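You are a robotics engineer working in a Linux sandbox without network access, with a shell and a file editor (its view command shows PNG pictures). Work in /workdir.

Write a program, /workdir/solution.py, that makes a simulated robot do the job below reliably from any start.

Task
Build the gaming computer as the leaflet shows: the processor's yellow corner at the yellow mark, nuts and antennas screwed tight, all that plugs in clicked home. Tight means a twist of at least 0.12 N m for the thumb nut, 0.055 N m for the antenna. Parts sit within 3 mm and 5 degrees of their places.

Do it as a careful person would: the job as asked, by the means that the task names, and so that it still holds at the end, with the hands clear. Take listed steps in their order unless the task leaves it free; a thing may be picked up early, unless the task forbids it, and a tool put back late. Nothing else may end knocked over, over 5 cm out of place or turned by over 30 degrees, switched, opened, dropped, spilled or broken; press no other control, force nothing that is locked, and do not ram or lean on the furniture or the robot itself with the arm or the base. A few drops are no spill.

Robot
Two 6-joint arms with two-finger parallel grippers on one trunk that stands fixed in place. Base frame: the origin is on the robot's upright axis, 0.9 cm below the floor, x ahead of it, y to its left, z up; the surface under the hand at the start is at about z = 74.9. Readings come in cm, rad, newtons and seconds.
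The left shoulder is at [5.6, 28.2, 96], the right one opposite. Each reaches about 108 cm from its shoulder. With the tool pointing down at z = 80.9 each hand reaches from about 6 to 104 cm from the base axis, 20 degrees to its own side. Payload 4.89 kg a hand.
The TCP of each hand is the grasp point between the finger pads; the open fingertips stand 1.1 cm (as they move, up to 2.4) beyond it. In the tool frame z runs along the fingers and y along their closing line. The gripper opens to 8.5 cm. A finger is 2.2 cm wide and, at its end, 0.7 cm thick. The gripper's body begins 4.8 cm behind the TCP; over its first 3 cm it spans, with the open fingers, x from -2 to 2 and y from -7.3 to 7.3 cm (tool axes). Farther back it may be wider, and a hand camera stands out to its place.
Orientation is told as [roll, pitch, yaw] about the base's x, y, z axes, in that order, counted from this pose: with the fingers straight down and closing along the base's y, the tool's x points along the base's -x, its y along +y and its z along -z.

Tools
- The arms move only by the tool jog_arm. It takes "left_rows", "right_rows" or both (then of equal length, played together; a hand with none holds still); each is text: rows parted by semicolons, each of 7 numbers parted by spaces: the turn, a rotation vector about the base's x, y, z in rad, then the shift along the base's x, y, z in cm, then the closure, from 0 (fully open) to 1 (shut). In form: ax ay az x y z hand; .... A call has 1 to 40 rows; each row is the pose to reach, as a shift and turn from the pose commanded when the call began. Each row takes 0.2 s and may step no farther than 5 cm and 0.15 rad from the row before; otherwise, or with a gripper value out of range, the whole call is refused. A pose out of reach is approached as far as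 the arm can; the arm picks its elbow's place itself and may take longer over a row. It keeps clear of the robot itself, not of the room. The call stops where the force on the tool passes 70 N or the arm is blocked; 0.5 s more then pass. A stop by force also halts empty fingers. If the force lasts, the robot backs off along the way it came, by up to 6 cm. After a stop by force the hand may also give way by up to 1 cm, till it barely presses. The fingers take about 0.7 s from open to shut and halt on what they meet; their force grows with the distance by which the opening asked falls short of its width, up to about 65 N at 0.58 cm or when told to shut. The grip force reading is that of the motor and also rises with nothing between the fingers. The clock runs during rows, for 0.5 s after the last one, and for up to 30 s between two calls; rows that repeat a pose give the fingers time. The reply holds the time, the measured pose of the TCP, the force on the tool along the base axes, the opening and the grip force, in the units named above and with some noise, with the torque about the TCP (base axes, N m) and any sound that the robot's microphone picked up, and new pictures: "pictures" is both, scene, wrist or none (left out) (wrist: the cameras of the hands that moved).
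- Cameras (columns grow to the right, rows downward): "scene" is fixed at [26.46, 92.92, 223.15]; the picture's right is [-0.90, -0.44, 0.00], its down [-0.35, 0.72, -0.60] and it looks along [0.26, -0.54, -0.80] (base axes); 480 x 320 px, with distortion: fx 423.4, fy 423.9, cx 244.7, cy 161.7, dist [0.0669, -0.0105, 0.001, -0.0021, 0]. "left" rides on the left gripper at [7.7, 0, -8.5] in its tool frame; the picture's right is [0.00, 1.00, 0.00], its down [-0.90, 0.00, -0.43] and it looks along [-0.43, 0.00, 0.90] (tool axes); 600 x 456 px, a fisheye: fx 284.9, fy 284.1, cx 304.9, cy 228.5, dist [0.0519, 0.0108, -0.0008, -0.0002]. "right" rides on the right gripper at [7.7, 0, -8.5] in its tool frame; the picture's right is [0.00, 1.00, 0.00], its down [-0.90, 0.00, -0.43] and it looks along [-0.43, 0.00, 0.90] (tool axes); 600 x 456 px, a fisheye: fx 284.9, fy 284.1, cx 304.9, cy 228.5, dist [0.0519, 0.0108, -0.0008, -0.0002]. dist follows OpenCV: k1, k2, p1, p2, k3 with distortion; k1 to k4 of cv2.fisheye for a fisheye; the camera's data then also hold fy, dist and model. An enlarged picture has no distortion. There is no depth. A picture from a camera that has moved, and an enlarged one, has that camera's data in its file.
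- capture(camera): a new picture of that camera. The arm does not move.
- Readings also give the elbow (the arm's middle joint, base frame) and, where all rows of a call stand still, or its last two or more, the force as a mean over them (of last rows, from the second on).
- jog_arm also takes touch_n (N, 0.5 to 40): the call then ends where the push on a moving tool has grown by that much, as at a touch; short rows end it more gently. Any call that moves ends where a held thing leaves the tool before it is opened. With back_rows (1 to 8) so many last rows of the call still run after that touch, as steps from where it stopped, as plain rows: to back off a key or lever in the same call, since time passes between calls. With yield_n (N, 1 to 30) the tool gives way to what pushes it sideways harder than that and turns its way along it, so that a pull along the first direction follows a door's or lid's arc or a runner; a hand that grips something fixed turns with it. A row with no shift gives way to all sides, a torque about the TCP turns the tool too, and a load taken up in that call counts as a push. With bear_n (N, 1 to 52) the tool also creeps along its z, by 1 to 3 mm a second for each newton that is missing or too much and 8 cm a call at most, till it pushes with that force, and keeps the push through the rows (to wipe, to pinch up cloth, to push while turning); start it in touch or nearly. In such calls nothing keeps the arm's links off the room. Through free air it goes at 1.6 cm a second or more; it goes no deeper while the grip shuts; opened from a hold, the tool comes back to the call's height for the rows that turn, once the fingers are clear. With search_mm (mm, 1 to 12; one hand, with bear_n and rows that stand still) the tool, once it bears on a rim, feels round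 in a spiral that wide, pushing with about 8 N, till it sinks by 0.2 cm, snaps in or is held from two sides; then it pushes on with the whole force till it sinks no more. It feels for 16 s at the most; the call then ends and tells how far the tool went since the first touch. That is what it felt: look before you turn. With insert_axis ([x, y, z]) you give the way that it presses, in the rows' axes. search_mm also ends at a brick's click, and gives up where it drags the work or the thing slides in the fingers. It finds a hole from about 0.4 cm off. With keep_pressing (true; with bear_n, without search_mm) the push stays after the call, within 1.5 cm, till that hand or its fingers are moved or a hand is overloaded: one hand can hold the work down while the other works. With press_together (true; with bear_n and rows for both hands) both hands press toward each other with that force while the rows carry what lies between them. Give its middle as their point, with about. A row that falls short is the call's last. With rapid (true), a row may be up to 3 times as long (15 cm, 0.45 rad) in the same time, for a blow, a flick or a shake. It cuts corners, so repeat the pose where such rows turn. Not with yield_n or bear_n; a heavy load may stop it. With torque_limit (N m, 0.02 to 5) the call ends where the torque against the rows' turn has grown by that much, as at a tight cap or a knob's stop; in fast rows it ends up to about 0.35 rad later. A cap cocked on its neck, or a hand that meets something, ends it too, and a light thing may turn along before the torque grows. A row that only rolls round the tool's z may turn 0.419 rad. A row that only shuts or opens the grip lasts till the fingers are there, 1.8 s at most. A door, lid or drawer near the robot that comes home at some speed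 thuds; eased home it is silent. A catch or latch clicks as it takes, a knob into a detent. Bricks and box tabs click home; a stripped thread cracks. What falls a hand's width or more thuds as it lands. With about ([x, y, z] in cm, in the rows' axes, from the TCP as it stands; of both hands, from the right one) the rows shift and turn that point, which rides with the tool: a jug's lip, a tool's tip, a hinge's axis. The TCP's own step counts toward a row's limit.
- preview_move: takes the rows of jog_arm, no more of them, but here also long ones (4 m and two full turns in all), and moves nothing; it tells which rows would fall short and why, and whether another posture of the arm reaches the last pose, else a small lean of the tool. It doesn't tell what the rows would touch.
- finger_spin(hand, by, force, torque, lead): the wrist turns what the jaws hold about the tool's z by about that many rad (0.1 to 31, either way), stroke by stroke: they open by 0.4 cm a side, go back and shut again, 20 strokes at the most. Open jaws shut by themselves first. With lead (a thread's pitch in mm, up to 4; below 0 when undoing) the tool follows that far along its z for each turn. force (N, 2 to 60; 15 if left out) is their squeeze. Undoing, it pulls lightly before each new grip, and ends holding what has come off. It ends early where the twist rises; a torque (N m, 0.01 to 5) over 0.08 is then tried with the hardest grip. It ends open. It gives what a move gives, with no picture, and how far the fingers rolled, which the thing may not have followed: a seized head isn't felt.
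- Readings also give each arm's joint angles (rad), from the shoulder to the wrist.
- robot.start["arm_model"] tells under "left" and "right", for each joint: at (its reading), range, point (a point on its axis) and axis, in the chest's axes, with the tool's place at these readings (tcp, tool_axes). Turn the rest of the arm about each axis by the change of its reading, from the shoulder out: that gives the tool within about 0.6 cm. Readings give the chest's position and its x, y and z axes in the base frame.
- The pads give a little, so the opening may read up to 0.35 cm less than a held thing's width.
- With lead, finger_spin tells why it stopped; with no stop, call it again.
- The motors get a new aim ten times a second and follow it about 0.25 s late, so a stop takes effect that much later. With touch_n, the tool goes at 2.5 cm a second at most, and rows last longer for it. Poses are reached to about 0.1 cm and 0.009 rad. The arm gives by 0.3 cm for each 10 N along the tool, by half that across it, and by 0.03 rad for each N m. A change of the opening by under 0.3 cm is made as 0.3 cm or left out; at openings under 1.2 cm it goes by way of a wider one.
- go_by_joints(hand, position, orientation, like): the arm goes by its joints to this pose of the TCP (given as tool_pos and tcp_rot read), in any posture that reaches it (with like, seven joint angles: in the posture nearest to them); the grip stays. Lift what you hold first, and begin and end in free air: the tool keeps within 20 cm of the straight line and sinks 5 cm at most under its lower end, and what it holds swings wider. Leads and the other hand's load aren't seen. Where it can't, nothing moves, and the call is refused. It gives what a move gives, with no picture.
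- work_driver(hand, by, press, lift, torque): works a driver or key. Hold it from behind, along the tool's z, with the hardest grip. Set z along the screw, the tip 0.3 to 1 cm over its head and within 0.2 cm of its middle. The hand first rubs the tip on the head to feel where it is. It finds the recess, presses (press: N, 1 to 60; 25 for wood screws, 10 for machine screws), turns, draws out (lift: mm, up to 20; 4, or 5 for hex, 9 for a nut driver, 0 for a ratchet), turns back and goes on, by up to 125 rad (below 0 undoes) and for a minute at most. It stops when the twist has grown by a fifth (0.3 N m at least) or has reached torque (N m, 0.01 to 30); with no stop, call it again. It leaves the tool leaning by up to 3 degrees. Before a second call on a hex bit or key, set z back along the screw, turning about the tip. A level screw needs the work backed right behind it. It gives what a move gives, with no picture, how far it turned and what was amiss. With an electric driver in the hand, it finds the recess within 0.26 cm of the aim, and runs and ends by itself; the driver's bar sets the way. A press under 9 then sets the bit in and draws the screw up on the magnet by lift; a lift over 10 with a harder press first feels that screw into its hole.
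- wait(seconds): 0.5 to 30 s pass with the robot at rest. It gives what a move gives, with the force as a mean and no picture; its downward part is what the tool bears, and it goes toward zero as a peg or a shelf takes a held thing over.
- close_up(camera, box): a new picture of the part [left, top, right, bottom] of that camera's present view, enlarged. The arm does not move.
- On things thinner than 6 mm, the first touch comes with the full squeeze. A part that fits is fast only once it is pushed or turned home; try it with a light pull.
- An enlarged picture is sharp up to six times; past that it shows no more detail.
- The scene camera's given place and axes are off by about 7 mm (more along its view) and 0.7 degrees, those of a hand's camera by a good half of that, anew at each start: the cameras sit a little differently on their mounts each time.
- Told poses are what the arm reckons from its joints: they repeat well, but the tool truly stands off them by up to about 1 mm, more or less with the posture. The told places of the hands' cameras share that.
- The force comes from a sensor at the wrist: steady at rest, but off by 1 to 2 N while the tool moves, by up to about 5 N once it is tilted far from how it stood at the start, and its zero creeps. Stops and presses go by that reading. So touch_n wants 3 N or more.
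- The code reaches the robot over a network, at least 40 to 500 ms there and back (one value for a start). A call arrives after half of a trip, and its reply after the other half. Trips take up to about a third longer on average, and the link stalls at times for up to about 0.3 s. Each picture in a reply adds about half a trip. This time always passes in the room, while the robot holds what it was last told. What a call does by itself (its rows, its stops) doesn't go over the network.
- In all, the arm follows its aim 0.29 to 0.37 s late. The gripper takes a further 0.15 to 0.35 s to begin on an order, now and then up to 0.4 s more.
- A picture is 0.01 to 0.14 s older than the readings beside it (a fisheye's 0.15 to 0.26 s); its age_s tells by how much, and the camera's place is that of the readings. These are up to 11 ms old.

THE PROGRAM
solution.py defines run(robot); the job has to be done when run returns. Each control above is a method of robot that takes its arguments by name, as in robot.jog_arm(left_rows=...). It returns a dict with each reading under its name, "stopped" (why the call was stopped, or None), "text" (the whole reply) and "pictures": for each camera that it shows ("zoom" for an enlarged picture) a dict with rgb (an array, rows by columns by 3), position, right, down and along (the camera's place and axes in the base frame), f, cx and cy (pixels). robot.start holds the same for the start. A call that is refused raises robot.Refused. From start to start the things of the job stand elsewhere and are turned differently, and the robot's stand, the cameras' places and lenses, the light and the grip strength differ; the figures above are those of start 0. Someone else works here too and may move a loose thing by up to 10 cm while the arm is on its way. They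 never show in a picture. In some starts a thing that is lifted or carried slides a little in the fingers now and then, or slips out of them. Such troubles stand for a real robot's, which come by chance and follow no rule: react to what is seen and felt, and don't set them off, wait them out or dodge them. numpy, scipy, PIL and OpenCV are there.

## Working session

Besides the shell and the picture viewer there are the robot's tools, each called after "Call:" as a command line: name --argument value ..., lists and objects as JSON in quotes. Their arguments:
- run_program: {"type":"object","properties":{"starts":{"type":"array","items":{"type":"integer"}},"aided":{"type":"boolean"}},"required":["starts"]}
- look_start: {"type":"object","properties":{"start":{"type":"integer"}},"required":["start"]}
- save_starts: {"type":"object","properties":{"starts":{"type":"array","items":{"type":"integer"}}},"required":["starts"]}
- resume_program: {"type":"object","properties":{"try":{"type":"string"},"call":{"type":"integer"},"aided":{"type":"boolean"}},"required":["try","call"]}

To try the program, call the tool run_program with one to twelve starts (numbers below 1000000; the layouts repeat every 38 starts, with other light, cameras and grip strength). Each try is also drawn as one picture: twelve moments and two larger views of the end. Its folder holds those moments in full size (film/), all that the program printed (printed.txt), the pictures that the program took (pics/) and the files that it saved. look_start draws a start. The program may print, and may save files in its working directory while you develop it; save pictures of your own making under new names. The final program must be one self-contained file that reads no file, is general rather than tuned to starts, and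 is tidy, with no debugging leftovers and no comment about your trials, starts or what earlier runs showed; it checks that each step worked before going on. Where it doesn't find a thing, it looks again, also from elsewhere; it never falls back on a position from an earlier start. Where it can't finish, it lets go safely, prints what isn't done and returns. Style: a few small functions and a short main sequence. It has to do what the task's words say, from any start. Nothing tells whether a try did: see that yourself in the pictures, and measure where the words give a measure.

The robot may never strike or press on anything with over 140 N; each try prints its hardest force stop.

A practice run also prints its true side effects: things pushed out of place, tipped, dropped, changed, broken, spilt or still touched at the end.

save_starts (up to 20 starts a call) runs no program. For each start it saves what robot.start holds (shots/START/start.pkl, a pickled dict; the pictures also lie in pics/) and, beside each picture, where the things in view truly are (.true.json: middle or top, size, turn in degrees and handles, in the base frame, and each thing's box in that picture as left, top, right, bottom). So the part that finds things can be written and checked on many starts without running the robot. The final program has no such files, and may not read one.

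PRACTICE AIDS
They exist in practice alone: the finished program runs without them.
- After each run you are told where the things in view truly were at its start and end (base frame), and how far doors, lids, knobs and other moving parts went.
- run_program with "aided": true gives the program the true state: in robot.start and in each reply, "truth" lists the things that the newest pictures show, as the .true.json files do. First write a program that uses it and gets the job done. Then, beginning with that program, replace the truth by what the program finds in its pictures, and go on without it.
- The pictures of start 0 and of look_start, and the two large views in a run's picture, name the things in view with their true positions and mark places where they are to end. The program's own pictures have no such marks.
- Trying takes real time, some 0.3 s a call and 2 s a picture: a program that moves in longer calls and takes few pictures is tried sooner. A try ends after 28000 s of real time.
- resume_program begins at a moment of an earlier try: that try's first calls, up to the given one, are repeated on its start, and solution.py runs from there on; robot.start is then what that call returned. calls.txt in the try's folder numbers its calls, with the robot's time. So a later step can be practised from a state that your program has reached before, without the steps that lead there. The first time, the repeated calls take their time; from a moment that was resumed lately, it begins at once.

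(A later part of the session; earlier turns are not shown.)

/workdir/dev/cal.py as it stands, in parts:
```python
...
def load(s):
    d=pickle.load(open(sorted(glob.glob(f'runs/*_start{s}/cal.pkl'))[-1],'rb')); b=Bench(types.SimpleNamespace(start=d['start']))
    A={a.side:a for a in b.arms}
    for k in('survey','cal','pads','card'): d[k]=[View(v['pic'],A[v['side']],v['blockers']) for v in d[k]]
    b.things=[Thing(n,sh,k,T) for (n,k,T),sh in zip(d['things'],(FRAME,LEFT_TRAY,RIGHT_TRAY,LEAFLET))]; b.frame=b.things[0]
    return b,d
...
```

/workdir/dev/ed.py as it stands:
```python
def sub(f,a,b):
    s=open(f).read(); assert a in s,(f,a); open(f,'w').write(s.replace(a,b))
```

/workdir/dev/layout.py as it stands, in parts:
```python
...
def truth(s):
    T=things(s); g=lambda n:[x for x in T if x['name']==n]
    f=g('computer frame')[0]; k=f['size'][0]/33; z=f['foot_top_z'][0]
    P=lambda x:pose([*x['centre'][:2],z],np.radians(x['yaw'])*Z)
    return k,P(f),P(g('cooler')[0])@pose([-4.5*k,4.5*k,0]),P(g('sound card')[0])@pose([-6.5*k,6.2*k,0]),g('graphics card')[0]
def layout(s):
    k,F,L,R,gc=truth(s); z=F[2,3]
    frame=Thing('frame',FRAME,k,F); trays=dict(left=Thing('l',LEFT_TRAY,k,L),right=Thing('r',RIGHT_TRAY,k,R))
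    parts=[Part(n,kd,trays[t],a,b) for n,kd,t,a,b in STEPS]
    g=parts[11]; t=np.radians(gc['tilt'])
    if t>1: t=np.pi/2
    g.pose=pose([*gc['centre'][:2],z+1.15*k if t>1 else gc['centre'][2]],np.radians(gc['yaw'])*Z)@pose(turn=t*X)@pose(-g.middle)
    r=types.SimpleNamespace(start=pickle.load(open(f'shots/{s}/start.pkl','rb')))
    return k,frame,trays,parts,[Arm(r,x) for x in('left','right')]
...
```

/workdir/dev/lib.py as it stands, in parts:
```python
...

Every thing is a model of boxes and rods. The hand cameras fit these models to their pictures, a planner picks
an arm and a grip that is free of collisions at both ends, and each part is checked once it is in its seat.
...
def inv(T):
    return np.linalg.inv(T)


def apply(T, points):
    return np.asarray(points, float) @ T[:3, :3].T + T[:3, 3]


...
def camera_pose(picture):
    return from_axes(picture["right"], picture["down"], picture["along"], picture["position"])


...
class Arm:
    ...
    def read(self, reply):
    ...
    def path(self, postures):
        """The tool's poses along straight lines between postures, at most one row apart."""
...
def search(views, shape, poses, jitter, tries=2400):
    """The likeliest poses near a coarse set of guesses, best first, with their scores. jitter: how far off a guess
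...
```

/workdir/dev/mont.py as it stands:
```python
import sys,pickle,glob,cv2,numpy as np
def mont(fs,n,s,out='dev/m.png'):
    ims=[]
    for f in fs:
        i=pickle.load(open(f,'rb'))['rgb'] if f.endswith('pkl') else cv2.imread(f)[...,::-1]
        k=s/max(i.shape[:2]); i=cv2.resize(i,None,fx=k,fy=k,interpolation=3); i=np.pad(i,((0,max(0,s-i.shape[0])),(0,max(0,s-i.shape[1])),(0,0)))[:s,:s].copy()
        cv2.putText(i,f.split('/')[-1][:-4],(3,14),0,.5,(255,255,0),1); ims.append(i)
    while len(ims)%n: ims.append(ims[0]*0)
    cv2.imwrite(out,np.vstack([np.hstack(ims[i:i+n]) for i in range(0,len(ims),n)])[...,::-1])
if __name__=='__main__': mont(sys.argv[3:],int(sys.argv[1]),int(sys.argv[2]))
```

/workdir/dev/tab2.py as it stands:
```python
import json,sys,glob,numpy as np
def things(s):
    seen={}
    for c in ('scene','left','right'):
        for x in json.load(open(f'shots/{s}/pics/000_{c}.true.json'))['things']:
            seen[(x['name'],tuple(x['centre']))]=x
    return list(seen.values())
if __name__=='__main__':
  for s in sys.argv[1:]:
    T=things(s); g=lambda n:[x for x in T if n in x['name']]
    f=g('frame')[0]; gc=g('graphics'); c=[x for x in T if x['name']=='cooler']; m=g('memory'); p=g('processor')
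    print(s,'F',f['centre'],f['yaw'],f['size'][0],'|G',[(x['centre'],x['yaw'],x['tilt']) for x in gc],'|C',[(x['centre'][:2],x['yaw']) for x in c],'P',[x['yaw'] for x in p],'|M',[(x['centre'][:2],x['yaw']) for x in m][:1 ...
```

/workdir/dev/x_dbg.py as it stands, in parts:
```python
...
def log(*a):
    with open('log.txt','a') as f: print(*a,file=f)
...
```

```bash
cd /workdir; awk '/=====/{print} /bear_n/{print p2; print p1; print; getline; print; n=1} n&&/watch/&&!/watch frame/{print; n=0} /fin 1/{print} {p2=p1;p1=$0}' runs/015_start38/log.txt | sed "s/'search_mm': 3, 'insert_axis': \[0, 0, -1\]//" | cut -c1-330
```

```text
===== processor
    watch processor 0.81 2.04 [-0.    0.05 -0.03] [0. 0. 0.] TRUE [ 0.01 -0.02 -0.06] foot -0.01 tilt 0
37 97s l jog 3  [81.24  9.88 80.38] F [-0.4  0.1 -0.5] Mz 0.01 w 3.0  
38 115s l jog 5 {'bear_n': 20, } [81.31  9.88 79.72] F [ 2.2 -2.3  7.9] Mz -0.95 w 3.0  {'the left tool went since the first touch': [0.04, 0.01, 0.0]}
  left 0.04 ["left joints allow a turn about the tool's z of: [1.745, -4.189]", 'the left tool went since the first touch: [0.04, 0.01, 0.0]']
    watch processor 0.81 2.38 [-0.01  0.02  0.14] [0.  0.1 0.3] TRUE [ 0.   -0.04 -0.11] foot -0.06 tilt 0
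===== cooler
    watch cooler 0.67 1.45 [-0.02  0.   -0.  ] [-0.   0.1 -0. ] TRUE [-0.01 -0.04 -0.04] foot -0.10 tilt 1
55 145s l jog 3  [81.34  9.95 82.97] F [-0.2  0.8 -1.6] Mz 0.03 w 5.47  
56 163s l jog 5 {'bear_n': 20, } [81.12  9.89 81.25] F [1.  1.6 5.1] Mz -1.74 w 5.47  {'the left tool went since the first touch': [-0.27, -0.05, 0.0]}
  left 0.11 ["left joints allow a turn about the tool's z of: [3.316, -2.618]", 'the left tool went since the first touch: [-0.27, -0.05, 0.0]']
    watch cooler 0.70 1.62 [-0.    0.02  0.07] [-0.1  0.8  1.2] TRUE [ 0.03  0.02 -0.  ] foot 0.06 tilt 0
===== first fan
    watch first fan 0.83 1.96 [ 0.    0.02 -0.01] [0. 0. 0.] TRUE [0.01 0.04 0.07] foot 0.14 tilt 0
73 189s l jog 3  [83.66  9.85 84.41] F [-0.4  0.3  0.7] Mz 0.02 w 4.96  
74 207s l jog 5 {'bear_n': 20, } [83.85  9.86 83.6 ] F [-0.3  2.5  7.4] Mz 0.03 w 4.96  {'the left tool went since the first touch': [0.11, 0.05, 0.0]}
  left 0.04 ["left joints allow a turn about the tool's z of: [1.571, -4.363]", 'the left tool went since the first touch: [0.11, 0.05, 0.0]']
    watch first fan 0.86 2.07 [ 0.11 -0.02  0.19] [ 0.4  0.1 -0. ] TRUE [-0.03  0.01  0.02] foot 0.09 tilt 0
===== heat sink
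    watch heat sink 0.90 1.92 [ 0.01  0.   -0.  ] [ 0.  -0.4 -0. ] TRUE [-0.02 -0.02 -0.08] foot -0.11 tilt 1
91 234s l jog 3  [72.53 10.52 80.36] F [-0.1  0.7  0. ] Mz 0.0 w 3.36  
92 250s l jog 5 {'bear_n': 20, } [72.28 10.52 80.07] F [-0.6  1.1  2. ] Mz 0.0 w 3.36 stopped in row 5 (left hand): it sank and bears again, or is held from two sides; the commanded pose is now the measured one {'the left tool went since the first touch': [-0.21, -0.03, 0.01]}
  left 0.32 ["left joints allow a turn about the tool's z of: [3.316, -2.793]", 'the left tool went since the first touch: [-0.21, -0.03, 0.01]', 'stopped in row 5 (left hand): it sank and bears again, or is held from two sides; the commanded pose is now the measured one']
    watch heat sink 0.92 1.87 [-0.1   0.02  0.43] [-0.  -1.1 -0. ] TRUE [ 0.05  0.02 -0.11] foot -0.13 tilt 0
===== first memory stick
    watch first memory stick 0.78 1.37 [ 0.02 -0.   -0.  ] [ 0.  -0.1 -0. ] TRUE [ 0.05 -0.07  0.08] foot 0.02 tilt 1
110 281s r jog 3  [80.07  1.35 82.59] F [-0.2  0.1  0. ] Mz -0.01 w 0.72  
111 290s r jog 5 {'bear_n': 50, } [79.98  1.34 81.65] F [-2.7 -1.4  2.5] Mz -0.04 w 0.72 stopped in row 5 (right hand): it sank and bears again, or is held from two sides; the commanded pose is now the measured one {'the right tool went since the first touch': [-0.09, -0.01, -0.11], 'heard': 'snap'}
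  left -0.02 ["right joints allow a turn about the tool's z of: [2.618, -3.316]", 'the right tool went since the first touch: [-0.09, -0.01, -0.11]', 'heard: snap', 'stopped in row 5 (right hand): it sank and bears again, or is held from two sides; the commanded pose is now the measured one']
    watch first memory stick 0.82 1.80 [-0.01  0.01 -0.02] [-0.1 -0.   0.2] TRUE [-0.01 -0.05  0.16] foot 0.09 tilt 0
===== power module
    watch power module 0.77 2.13 [ 0.02  0.   -0.01] [-0.   0.4  0. ] TRUE [-0.14 -0.06  0.22] foot 0.21 tilt 1
128 318s r jog 3  [71.74 -0.14 81.75] F [-0.3  0.6 -0.6] Mz -0.01 w 5.28  
129 322s r jog 5 {'bear_n': 50, } [71.81 -0.11 80.31] F [-3.4 -1.2  3.8] Mz -0.02 w 5.28 stopped in row 5 (right hand): it sank and bears again, or is held from two sides; the commanded pose is now the measured one {'the right tool went since the first touch': [-0.01, 0.02, -0.12], 'heard': 'snap'}
  left -0.14 ["right joints allow a turn about the tool's z of: [2.618, -3.316]", 'the right tool went since the first touch: [-0.01, 0.02, -0.12]', 'heard: snap', 'stopped in row 5 (right hand): it sank and bears again, or is held from two sides; the commanded pose is now the measured one']
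    watch power module 0.88 2.22 [ 0.03  0.01 -0.06] [-0.1 -0.1  0.1] TRUE [0.02 0.02 0.12] foot 0.11 tilt 0
===== sound card
    watch sound card 0.84 0.97 [ 0.01  0.   -0.03] [ 0.  -0.2 -0. ] TRUE [0.   0.01 0.07] foot 0.06 tilt 0
146 350s r jog 3  [68.95 -0.62 82.81] F [-0.5  0.  -0.2] Mz -0.01 w 5.35  
147 359s r jog 5 {'bear_n': 50, } [68.91 -0.64 81.81] F [-3.7 -0.4  0.8] Mz 0.02 w 5.35 stopped in row 5 (right hand): it sank and bears again, or is held from two sides; the commanded pose is now the measured one {'the right tool went since the first touch': [0.02, -0.09, -0.52], 'heard': 'snap'}
  left 0.10 ["right joints allow a turn about the tool's z of: [2.618, -3.316]", 'the right tool went since the first touch: [0.02, -0.09, -0.52]', 'heard: snap', 'stopped in row 5 (right hand): it sank and bears again, or is held from two sides; the commanded pose is now the measured one']
    watch sound card 0.90 1.22 [ 0.04 -0.03  0.11] [ 0.7  0.5 -0.4] TRUE [-0.02  0.01  0.02] foot 0.02 tilt 1
===== graphics card
===== purple drive
    watch purple drive 0.84 2.45 [0.02 0.01 0.  ] [0.  0.4 0.1] TRUE [-0.14  0.    0.25] foot 0.22 tilt 1
174 415s r jog 3  [76.09 -9.46 88.05] F [-0.4  0.1 -0.3] Mz 0.01 w 6.96  
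175 420s r jog 5 {'bear_n': 50, } [76.28 -9.42 85.63] F [-2.6 -1.   3. ] Mz -0.03 w 6.96 stopped in row 5 (right hand): it sank and bears again, or is held from two sides; the commanded pose is now the measured one {'the right tool went since the first touch': [0.19, 0.04, -0.92], 'heard': 'snap'}
  left -0.14 ["right joints allow a turn about the tool's z of: [2.793, -3.316]", 'the right tool went since the first touch: [0.19, 0.04, -0.92]', 'heard: snap', 'stopped in row 5 (right hand): it sank and bears again, or is held from two sides; the commanded pose is now the measured one']
    watch purple drive 0.84 2.24 [ 0.12  0.   -0.14] [-0.3  0.4 -0. ] TRUE [-0.07  0.04  0.2 ] foot 0.18 tilt 1
===== orange drive
    watch orange drive 0.75 2.63 [0. 0. 0.] [0.  0.  0.1] TRUE [ 6.73  0.24 -3.11] foot -3.14 tilt 1
192 447s r jog 3  [69.34 -9.58 87.81] F [ 0.   0.7 -0.8] Mz 0.0 w 6.96  
193 452s r jog 5 {'bear_n': 50, } [69.53 -9.48 85.53] F [ 0.1 -0.7  2.4] Mz -0.07 w 6.96 stopped in row 5 (right hand): it sank and bears again, or is held from two sides; the commanded pose is now the measured one {'the right tool went since the first touch': [0.17, 0.06, -1.12], 'heard': 'snap'}
  left -0.09 ["right joints allow a turn about the tool's z of: [2.793, -3.316]", 'the right tool went since the first touch: [0.17, 0.06, -1.12]', 'heard: snap', 'stopped in row 5 (right hand): it sank and bears again, or is held from two sides; the commanded pose is now the measured one']
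    watch orange drive 0.64 2.19 [ 0.12  0.01 -0.16] [-0.2  0.7  0. ] TRUE [6.68 0.11 0.23] foot 0.21 tilt 0
===== flash key
    watch flash key 0.60 2.25 [ 0.01 -0.    0.01] [-0.   0.1 -0. ] 
210 477s r jog 3  [83.63 -7.62 84.91] F [-0.1  0.  -0.1] Mz 0.0 w 1.8  
211 488s r jog 5 {'bear_n': 50, } [83.76 -7.19 83.67] F [-2.8 -1.   3.9] Mz -0.02 w 1.8 stopped in row 5 (right hand): it sank and bears again, or is held from two sides; the commanded pose is now the measured one {'the right tool went since the first touch': [0.11, 0.35, -0.61], 'heard': 'snap'}
  left 0.11 ["right joints allow a turn about the tool's z of: [2.793, -3.316]", 'the right tool went since the first touch: [0.11, 0.35, -0.61]', 'heard: snap', 'stopped in row 5 (right hand): it sank and bears again, or is held from two sides; the commanded pose is now the measured one']
    watch flash key 0.47 1.13 [0.01 0.06 0.3 ] [-0.4  0.2  0. ] 
===== first antenna
    watch first antenna 0.63 1.68 [0. 0. 0.] [-0.1 -0.  -0. ] TRUE [-0.    0.03  0.03] foot -0.05 tilt 1
229 520s l jog 3  [85.75 17.13 88.27] F [-0.1  1.1  0.3] Mz 0.02 w 1.24  
230 538s l jog 5 {'bear_n': 8, } [85.44 17.29 87.2 ] F [ 3.2 -0.9  7.3] Mz 0.0 w 1.24  {'the left tool went since the first touch': [-0.26, 0.18, 0.0]}
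  left 0.26 ["left joints allow a turn about the tool's z of: [1.571, -4.363]", 'the left tool went since the first touch: [-0.26, 0.18, 0.0]']
231 590s l fin 1 {'by': 12.6, 'lead': 0.7, 'torque': 0.077, 'force': 20} [85.46 17.37 87.1 ] F [0.  0.9 0.2] Mz 0.01 w 1.88  {'fingers rolled': 12.601, 'strokes': 5}
232 616s l fin 1 {'by': 12.6, 'lead': 0.7, 'torque': 0.077, 'force': 20} [85.47 17.4  87.03] F [-0.3  0.8  0.3] Mz 0.02 w 1.84 the twist at the wrist rose to the torque asked for {'fingers rolled': 3.473, 'strokes': 3}
    watch first antenna 0.69 2.22 [ 0.01  0.02 -0.  ] [ 0.1 -0.  -0. ] TRUE [-0.06 -0.   -0.03] foot -0.02 tilt 0
===== second antenna
    watch second antenna 0.66 1.49 [0.01 0.02 0.  ] [-0.  -0.2  0. ] TRUE [ 0.04  0.02 -0.06] foot -0.04 tilt 1
249 641s l jog 3  [75.08 17.07 88.46] F [-0.3  0.7  0.4] Mz 0.01 w 1.24  
250 648s l jog 5 {'bear_n': 8, } [74.97 17.06 87.26] F [1.6 0.6 1.1] Mz -0.01 w 1.24 stopped in row 5 (left hand): it sank and bears again, or is held from two sides; the commanded pose is now the measured one {'the left tool went since the first touch': [-0.02, 0.0, 0.0]}
  left 0.23 ["left joints allow a turn about the tool's z of: [1.571, -4.363]", 'the left tool went since the first touch: [-0.02, 0.0, 0.0]', 'stopped in row 5 (left hand): it sank and bears again, or is held from two sides; the commanded pose is now the measured one']
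251 701s l fin 1 {'by': 12.6, 'lead': 0.7, 'torque': 0.077, 'force': 20} [74.99 17.17 87.11] F [0.  1.3 0.2] Mz 0.0 w 1.88  {'fingers rolled': 12.601, 'strokes': 5}
252 728s l fin 1 {'by': 12.6, 'lead': 0.7, 'torque': 0.077, 'force': 20} [75.02 17.14 86.99] F [-0.6  1.5 -0.1] Mz 0.0 w 1.84 the twist at the wrist rose to the torque asked for {'fingers rolled': 3.473, 'strokes': 3}
    watch second antenna 0.67 1.69 [0.01 0.01 0.01] [ 0.1  0.1 -0. ] TRUE [ 0.   -0.01 -0.12] foot -0.10 tilt 0
```

```bash
cd /workdir; cat > dev/brief.py <<'E'
import re,sys
for f in sys.argv[1:]:
    print('##',f); L=open(f+'/log.txt').read().split('\n'); name=''
    sq=lambda s:re.sub(r'\s+',' ',s).replace('[ ','[').replace(' ]',']').replace('0.','.')
    for i,l in enumerate(L):
        if l.startswith('====='): name=l.split()[-1]
        if l.startswith('plan'): pl='LR'[int(l.split()[1])]+l.split()[3]
        if 'bear_n' in l:
            w=re.search(r"touch': (\[.*?\])",l); post=[x for x in L[i+1:i+16] if 'watch' in x and 'watch frame' not in x]
            print(name,pl,'pre',sq(L[i-2].split('TRUE')[-1].split('foot')[0]) if 'TRUE' in L[i-2] else '','went',w and sq(w[1]),'snap'*('snap' in l),L[i+1].split()[1],'post',sq(re.sub('^[a-z ]*','',post[0])) if post else None)
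        if 'fin 1' in l: print('    ',sq(l.split('}')[1])[:150])
E
python dev/brief.py runs/015_start2 runs/015_start5 runs/015_start9; grep -h "watch frame" runs/015_start*/log.txt | awk '{print $3,$4}' | python -c "
import sys,numpy as np
a=np.loadtxt(sys.stdin); print(np.percentile(a,[0,2,10,50,90],axis=0).T)"; for s in 38 2 5 9; do grep -A9 "= graphics" runs/015_start$s/log.txt | cut -c1-170 | grep -v snap| head -7; done
```

```text
## runs/015_start2
processor L0.0 pre  [.01 -.05 .02]  went [-.19, .18, .0]  0.11 post .87 2.50 [.01 .02 .14] [-.1 .1 .2] TRUE [.05 .02 .08] foot .01 tilt 0
cooler R0.0 pre  [.06 . -.13]  went [.13, .12, .0]  0.16 post .79 1.61 [.05 .02 .23] [.1 .3 .] TRUE [.07 -.04 -.17] foot -.16 tilt 0
fan L0.0 pre  [-.06 -.09 .25]  went [.01, .01, -.07] snap 0.03 post .91 2.17 [.06 -.02 .03] [.1 . -.1] TRUE [-.09 -.08 .18] foot .17 tilt 0
sink L23.0 pre  [-.05 -.03 .04]  went [-.21, .01, .0]  0.30 post .84 -.04 [.01 .03 .3] [-.6 .1 .5] TRUE [-.09 -.03 .11] foot .12 tilt 0
stick R0.0 pre  [-. -. .07]  went [-.24, .29, .0]  0.09 post .79 .93 [.02 .04 .13] [.7 -.6 -.1] TRUE [-.06 -.05 -.01] foot .01 tilt 0
module R0.0 pre  [.07 -.07 .2]  went [.03, -.02, -.59] snap -0.18 post .89 2.26 [-.03 .01 -.06] [-. .2 -.2] TRUE [.02 -.01 .01] foot -.02 tilt 0
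card R0.0 pre  [.09 .01 -.01]  went [.05, .03, -.53] snap -0.04 post .95 1.41 [-.01 .01 -.02] [-.1 .1 -.2] TRUE [.06 -.01 .04] foot -.06 tilt 0
drive R0.0 pre  [.15 -.01 .06]  went [.15, -.04, -.12] snap -0.14 post .86 1.95 [-.06 .04 -.16] [-.1 -.1 -.1] TRUE [.04 .04 .15] foot .16 tilt 0
drive R7.0 pre  [-5.58 3.1 -3.05]  went [.13, -.07, -.11] snap -0.17 post .77 2.21 [-.06 .03 -.2] [-.1 -.2 -.1] TRUE [-5.49 3.05 .13] foot .14 tilt 0
key R0.0 pre  went [.06, .2, -.05]  0.57 post .40 1.17 [.03 .03 -.07] [-.2 .1 .] 
antenna L0.0 pre  [-.05 -.05 .04]  went [-.26, .03, -.54]  0.40 post .64 2.31 [-.01 .02 -.09] [-.1 .2 -.] TRUE [-.03 .05 .26] foot .17 tilt 0
      [64.21 -23.29 85.12] F [-.2 .4 1.5] Mz .0 w 1.75 {'fingers rolled': 12.601, 'strokes': 5
      [64.27 -23.19 85.13] F [-.5 -.3 .7] Mz .0 w 1.67 the twist at the wrist rose to the torque asked for {'fingers rolled': 5.48, 'strokes': 4
antenna L23.0 pre  [-.01 -.05 .06]  went [.35, .22, .0]  0.28 post None
      [72.83 -27.19 85.38] F [-.7 .4 1.2] Mz .05 w 1.75 the twist at the wrist rose to the torque asked for {'fingers rolled': .017, 'strokes': 2
## runs/015_start5
processor L8.0 pre  [.02 .02 -.11]  went [.3, .24, -.03]  0.13 post .81 2.29 [.05 -.02 .31] [-.1 -.1 .2] TRUE [.13 .05 -.23] foot -.28 tilt 0
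cooler L23.0 pre  [.05 .06 -.04]  went [-.18, .07, .0]  0.16 post .70 1.66 [-.06 .07 .16] [.3 -. .2] TRUE [-. .04 -.09] foot -.14 tilt 0
fan L15.0 pre  [-.11 .07 .02]  went [-.11, -.09, -.03]  0.17 post .80 2.00 [-.01 -.09 .23] [-.1 -.1 .2] TRUE [-.16 . .09] foot .04 tilt 0
sink L7.0 pre  [-.05 -.02 -.06]  went [-.19, .09, -.01]  0.38 post .86 1.66 [-.02 .12 .46] [-1.3 -.4 -.9] TRUE [-.07 -. -.16] foot -.07 tilt 0
stick R0.0 pre  [.04 -.06 -.03]  went [-.02, -.01, -.08] snap 0.03 post .82 .74 [.01 .03 -.02] [-.1 -.1 -.1] TRUE [-.04 -.13 .01] foot -.04 tilt 0
module R7.0 pre  [.04 .06 .11]  went [.01, .06, -.47] snap -0.19 post .90 2.93 [-. -.02 -.06] [-.4 . .2] TRUE [.02 . -.04] foot -.05 tilt 0
card R7.0 pre  [.02 .04 .01]  went [.21, .25, -.1]  0.41 post .83 1.37 [.03 -.03 .49] [.1 .4 .9] TRUE [. -.05 .] foot -.01 tilt 0
drive R0.0 pre  [.06 .07 .11]  went [.03, .04, -.5] snap -0.22 post .95 2.24 [. -.03 -.27] [-.4 . .2] TRUE [.02 .01 .17] foot .13 tilt 1
drive R0.0 pre  [-.39 -6.78 -3.33]  went [-.03, .07, -1.1] snap -0.20 post .92 1.91 [-. -.04 -.28] [-.5 . -.1] TRUE [-.34 -6.74 .12] foot .09 tilt 0
key R0.0 pre  went [.03, -.01, -.5] snap 0.03 post .86 2.00 [.01 -.02 .14] [-. .1 .] 
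antenna L30.0 pre  [-.06 .08 .09]  went [.07, -.04, -.63]  0.17 post .61 1.91 [-.02 .02 .06] [.2 .4 .] TRUE [. .06 .18] foot .20 tilt 0
      [95.72 -5.22 85.44] F [-1.3 -.4 -.2] Mz .08 w 1.88 the twist at the wrist rose to the torque asked for {'fingers rolled': .017, 'strokes': 2
antenna L23.0 pre  [.01 .05 -.08]  went [.29, .21, .0]  0.37 post .64 2.20 [.02 -. .17] [-.1 -.3 .] TRUE [-.11 .07 .06] foot .08 tilt 0
      [96.7 5.21 85.56] F [-.7 .2 .2] Mz .02 w 1.88 the twist at the wrist rose to the torque asked for {'fingers rolled': .017, 'strokes': 2
## runs/015_start9
processor L0.0 pre  [-.02 .06 .16]  went [.29, .08, -.02]  0.17 post .83 2.32 [.04 . .3] [-.1 -.1 .3] TRUE [.18 -. .01] foot -.04 tilt 0
cooler L0.0 pre  [.05 .07 .02]  went [-.08, .18, .0]  0.21 post .67 1.61 [.06 .03 .09] [-.9 .1 .8] TRUE [.06 .03 .14] foot .18 tilt 0
fan L0.0 pre  [-.09 .01 .25]  went [.23, .08, .0]  0.12 post .84 2.11 [.1 .05 .3] [-.1 .5 .4] TRUE [.09 .02 .18] foot .14 tilt 0
sink L0.0 pre  [.09 -.01 .1]  went [-.06, .29, -.01]  0.39 post .88 1.25 [-.02 -.07 .48] [1. .2 -.5] TRUE [.04 .11 -.02] foot .05 tilt 0
stick R0.0 pre  [-.02 .04 .06]  went [-.21, .26, -.02]  0.03 post .70 .88 [.06 -. .15] [-.4 -1.1 .1] TRUE [-.17 .05 .08] foot .02 tilt 0
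module R0.0 pre  [-.07 -.15 .23]  went [.09, .0, -.79] snap -0.49 post .82 2.39 [.01 .05 -.1] [-.1 .2 -.4] TRUE [-.07 .02 .13] foot .10 tilt 0
card R0.0 pre  [-.02 -.07 .1]  went [.3, .05, -.22]  0.29 post .89 1.02 [-.01 .02 .26] [.5 -.1 -.3] TRUE [-.03 -.01 .06] foot .10 tilt 1
drive R23.0 pre  [-.15 .07 .08]  went [-.09, .07, -3.6] snap -3.28 post .87 1.16 [. -. -.04] [-.2 .1 -.2] TRUE [-.1 .05 .09] foot .08 tilt 0
drive R23.0 pre  [.54 6.53 -3.15]  went [.07, -.05, -2.36] snap -2.28 post .90 1.73 [-.01 .07 -.12] [-.2 -.1 .] TRUE [.54 6.53 .14] foot .13 tilt 0
key L30.0 pre  went [.34, .11, -.19]  0.41 post .43 1.53 [-.01 -.01 -.1] [-.2 -. .1] 
antenna L0.0 pre  [.09 .02 .11]  went [-.02, .32, -.01]  0.33 post .69 2.28 [-. .01 .09] [.1 .1 -.] TRUE [.07 .02 .04] foot .09 tilt 0
      [69.66 7.97 85.72] F [-.6 -.4 -.4] Mz .02 w 1.89 {'fingers rolled': 12.601, 'strokes': 5
      [69.65 7.99 85.72] F [-.8 . -.7] Mz .02 w 1.89 the twist at the wrist rose to the torque asked for {'fingers rolled': 4.398, 'strokes': 5
antenna L0.0 pre  [.06 .03 .15]  went [-.09, .3, -.01]  0.31 post .69 2.17 [-.01 .01 .06] [-. .2 .] TRUE [.12 .06 .07] foot .12 tilt 0
      [68.65 -1.91 85.77] F [-1. -.4 -.5] Mz .01 w 1.89 {'fingers rolled': 12.601, 'strokes': 5
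      [68.6 -1.91 85.73] F [-1.2 -.1 -.6] Mz .02 w 1.89 the twist at the wrist rose to the torque asked for {'fingers rolled': 4.573, 'strokes': 4
[[0.51   0.5744 0.64   0.735  0.81  ]
 [0.07   0.1286 0.21   0.64   1.417 ]]
===== graphics card
152 368s l jog 14  [ 74.09  27.98 120.94] F [-0.3  0.5 -0.2] Mz 0.01 w 4.04  
153 371s r jog 10  [ 74.06 -22.02 121.02] F [ 0.   0.5 -0.3] Mz -0.04 w 6.04  
plan 0 inf 38.0 2.27333401586926
156 380s r jog 15  [ 42.03 -52.   112.04] F [ 0.3  0.2 -0.4] Mz 0.0 w 6.04  
157 384s l jog 20  [ 77.89  -9.06 112.03] F [-0.4  2.2 -1.3] Mz -0.09 w 2.92  
    watch graphics card 0.00 0.00 [0. 0. 0.] [-0.  0. -0.] TRUE [-8.79  6.47 -0.87] foot -0.71 tilt 7
===== graphics card
156 416s l jog 14  [ 74.06  27.98 120.99] F [-0.7  1.7  0.5] Mz -0.03 w 3.8  
157 422s r jog 22  [ 74.03 -22.04 120.89] F [ 0.3 -0.2  0. ] Mz -0.03 w 5.62  
plan 0 inf 45.0 2.1080379716634767
160 431s r jog 15  [ 42.09 -51.97 111.9 ] F [ 0.6  0.2 -0.3] Mz -0.02 w 5.62  
161 436s l jog 26  [ 77.98   0.56 103.22] F [-2.3  0.6  3.6] Mz -0.28 w 2.81  
162 438s l jog 2  [ 77.99   0.58 103.21] F [-2.   0.7  3.3] Mz -0.26 w 3.8  
===== graphics card
152 369s l jog 14  [ 74.03  27.96 121.  ] F [-0.8 -0.3  0.5] Mz 0.05 w 3.92  
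153 372s r jog 15  [ 74.03 -21.98 120.98] F [ 1.1  0.7 -0.3] Mz -0.06 w 6.04  
plan 0 inf 38.0 2.2725960571537245
156 381s r jog 15  [ 41.95 -52.   111.97] F [ 0.2 -0.1 -0.3] Mz 0.02 w 6.04  
157 384s l jog 15  [80.16 -8.41 88.25] F [-1.6  1.   0.1] Mz -0.12 w 2.96  
    watch graphics card 0.42 0.06 [-0.08  0.29 -0.01] [-0.7 -1.7 -0. ] TRUE [-2.23 -0.32  0.39] foot -0.21 tilt 0
===== graphics card
152 377s l jog 14  [ 74.    27.94 121.02] F [-0.2 -0.2 -0.9] Mz 0.02 w 3.89  
153 380s r jog 14  [ 74.01 -21.99 120.95] F [ 0.3 -0.2  0.1] Mz -0.01 w 5.92  
plan 1 0.010959271062462583 0.0 2.2360994303280246
156 389s l jog 14  [ 42.    51.96 111.99] F [-1.1 -0.5 -0.8] Mz 0.0 w 3.89  
157 393s r jog 16  [ 98.83 -29.86  89.  ] F [ 0.6 -0.8  0.3] Mz 0.03 w 2.92  
    watch graphics card 0.32 0.80 [-0.44 -0.08 -0.  ] [-0.2 -1.3 -3.7] TRUE [-2.06  0.36  1.08] foot 0.69 tilt 6
```

```bash
cd /workdir; for s in 38 9; do grep -h "watch power\|watch purple\|watch first fan" runs/015_start$s/log.txt | cut -c11-130; done; python dev/mont.py 3 520 runs/015_start38/w0127_module.jpg runs/015_start38/w0173_drive.jpg runs/015_start38/w0209_key.jpg runs/015_start38/w0214_key.jpg runs/015_start38/w0095_sink.jpg runs/015_start38/w0127_frame.jpg
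```

```text
first fan 0.96 2.20 [-0.04  0.15 -0.02] [0. 0. 0.] TRUE [0.04 0.12 0.08] foot 0.03 tilt 0
first fan 0.96 2.11 [ 0.01 -0.01 -0.03] [ 0.  0. -0.] TRUE [0.03 0.13 0.12] foot 0.06 tilt 0
first fan 0.81 1.92 [ 0.    0.01 -0.01] [ 0.2 -0.  -0. ] TRUE [0.01 0.06 0.13] foot 0.09 tilt 0
first fan 0.83 1.96 [ 0.    0.02 -0.01] [0. 0. 0.] TRUE [0.01 0.04 0.07] foot 0.14 tilt 0
first fan 0.86 2.07 [ 0.11 -0.02  0.19] [ 0.4  0.1 -0. ] TRUE [-0.03  0.01  0.02] foot 0.09 tilt 0
power module 0.82 2.16 [-0.05  0.   -0.01] [-0. -0.  0.] TRUE [-0.04  0.04 -0.01] foot 0.07 tilt 0
power module 0.75 2.09 [ 0.02  0.01 -0.08] [-0. -0. -0.] TRUE [-0.07  0.03  0.07] foot 0.16 tilt 0
power module 0.87 2.20 [ 0.06  0.   -0.05] [-0.  -1.   0.1] TRUE [-0.08  0.04  0.21] foot 0.22 tilt 0
power module 0.77 2.13 [ 0.02  0.   -0.01] [-0.   0.4  0. ] TRUE [-0.14 -0.06  0.22] foot 0.21 tilt 1
power module 0.88 2.22 [ 0.03  0.01 -0.06] [-0.1 -0.1  0.1] TRUE [0.02 0.02 0.12] foot 0.11 tilt 0
purple drive 0.58 2.48 [ 0.03  0.05 -0.03] [-0.  -0.1  0.2] TRUE [-0.05  0.03  0.08] foot 0.04 tilt 0
purple drive 0.63 2.41 [ 0.03  0.01 -0.14] [-0.  -0.  -0.1] TRUE [-0.08  0.01  0.22] foot 0.19 tilt 0
purple drive 0.76 2.49 [ 0.03 -0.01 -0.03] [-0.1  0.5  0. ] TRUE [-0.1   0.03  0.23] foot 0.21 tilt 0
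purple drive 0.84 2.45 [0.02 0.01 0.  ] [0.  0.4 0.1] TRUE [-0.14  0.    0.25] foot 0.22 tilt 1
purple drive 0.84 2.24 [ 0.12  0.   -0.14] [-0.3  0.4 -0. ] TRUE [-0.07  0.04  0.2 ] foot 0.18 tilt 1
first fan 0.70 2.16 [-0.08  0.09 -0.05] [ 0. -0.  0.] TRUE [0.01 0.01 0.19] foot 0.22 tilt 0
first fan 0.79 2.19 [-0.01 -0.05 -0.1 ] [ 0.  -0.  -0.1] TRUE [0.02 0.06 0.28] foot 0.32 tilt 0
first fan 0.85 2.06 [ 0.1  -0.01  0.01] [ 0.  -0.2  0. ] TRUE [-0.08  0.09  0.31] foot 0.26 tilt 0
first fan 0.84 1.99 [-0.02 -0.   -0.02] [-0.  -0.3  0. ] TRUE [-0.09  0.01  0.25] foot 0.30 tilt 0
first fan 0.84 2.11 [0.1  0.05 0.3 ] [-0.1  0.5  0.4] TRUE [0.09 0.02 0.18] foot 0.14 tilt 0
power module 0.80 2.63 [ 0.09  0.03 -0.01] [-0.  -0.  -0.2] TRUE [-0.09 -0.02  0.17] foot 0.13 tilt 0
power module 0.75 2.04 [ 0.02 -0.   -0.01] [-0. -0.  0.] TRUE [-0.1  -0.01  0.18] foot 0.14 tilt 0
power module 0.80 2.24 [ 0.01  0.04 -0.01] [-0.1 -0.  -0. ] TRUE [-0.11 -0.1   0.23] foot 0.19 tilt 0
power module 0.73 2.00 [ 0.    0.01 -0.02] [-0.1 -0.   0. ] TRUE [-0.07 -0.15  0.23] foot 0.19 tilt 0
power module 0.82 2.39 [ 0.01  0.05 -0.1 ] [-0.1  0.2 -0.4] TRUE [-0.07  0.02  0.13] foot 0.10 tilt 0
purple drive 0.95 2.93 [-0.02 -0.02 -0.  ] [-0.  0. -0.] TRUE [0.02 0.1  0.09] foot 0.18 tilt 0
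purple drive 0.87 1.74 [0.01 0.01 0.01] [ 0.  -0.   0.1] TRUE [0.01 0.09 0.09] foot 0.17 tilt 0
purple drive 0.71 2.43 [ 0.08 -0.02  0.01] [-0.2 -0.2  0.2] TRUE [-0.1   0.03  0.09] foot 0.19 tilt 0
purple drive 0.74 2.70 [-0.    0.02 -0.  ] [ 0.2 -0.  -0.1] TRUE [-0.15  0.07  0.08] foot 0.08 tilt 0
purple drive 0.87 1.16 [ 0.   -0.   -0.04] [-0.2  0.1 -0.2] TRUE [-0.1   0.05  0.09] foot 0.08 tilt 0
```

View /workdir/dev/m.png

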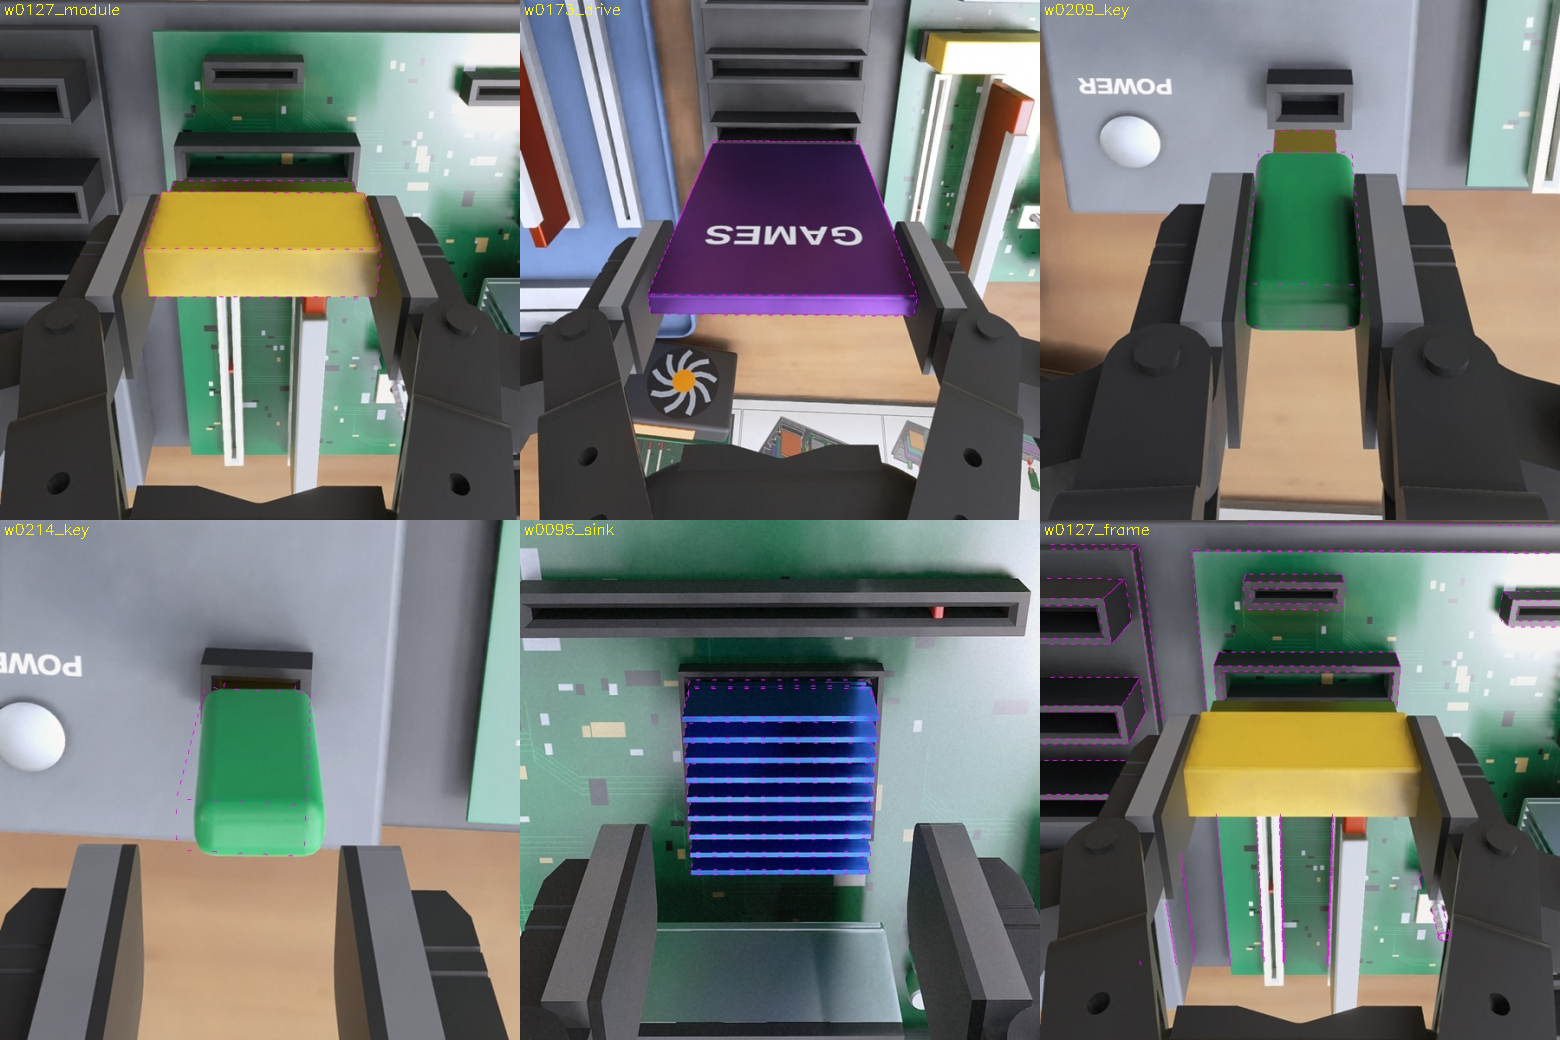

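```bash
cd /workdir
python - <<'E'
import sys; sys.path.insert(0,'/workdir/dev')
from layout import *
ims=[]
for s in (1,4,6,10,14,17,18,21):
    st=pickle.load(open(f'shots/{s}/start.pkl','rb')); p=st['pictures']['scene']; k,F,*_=truth(s)
    xs,ys=np.meshgrid(np.arange(150,30,-.4),np.arange(80,-80,-.4),indexing='ij'); P=np.stack([xs,ys,0*xs+F[2,3]],-1).reshape(-1,3)
    L=apply(inv(camera_pose(p)),P); K=np.array([[p['f'],0,p['cx']],[0,p['f'],p['cy']],[0,0,1.]])
    uv=cv2.projectPoints(L,np.zeros(3),np.zeros(3),K,np.array(p['dist']))[0].reshape(xs.shape+(2,)).astype(np.float32)
    im=cv2.remap(p['rgb'][...,::-1],uv,None,cv2.INTER_LINEAR)
    for x in(60,120): im[int((150-x)/.4),::4]=(0,0,255)
    cv2.putText(im,str(s),(5,20),0,.7,(0,255,255),2); ims.append(im)
cv2.imwrite('dev/m.png',np.vstack([np.hstack(ims[:4]),np.hstack(ims[4:])]))
E
```

```text
(no output)
```

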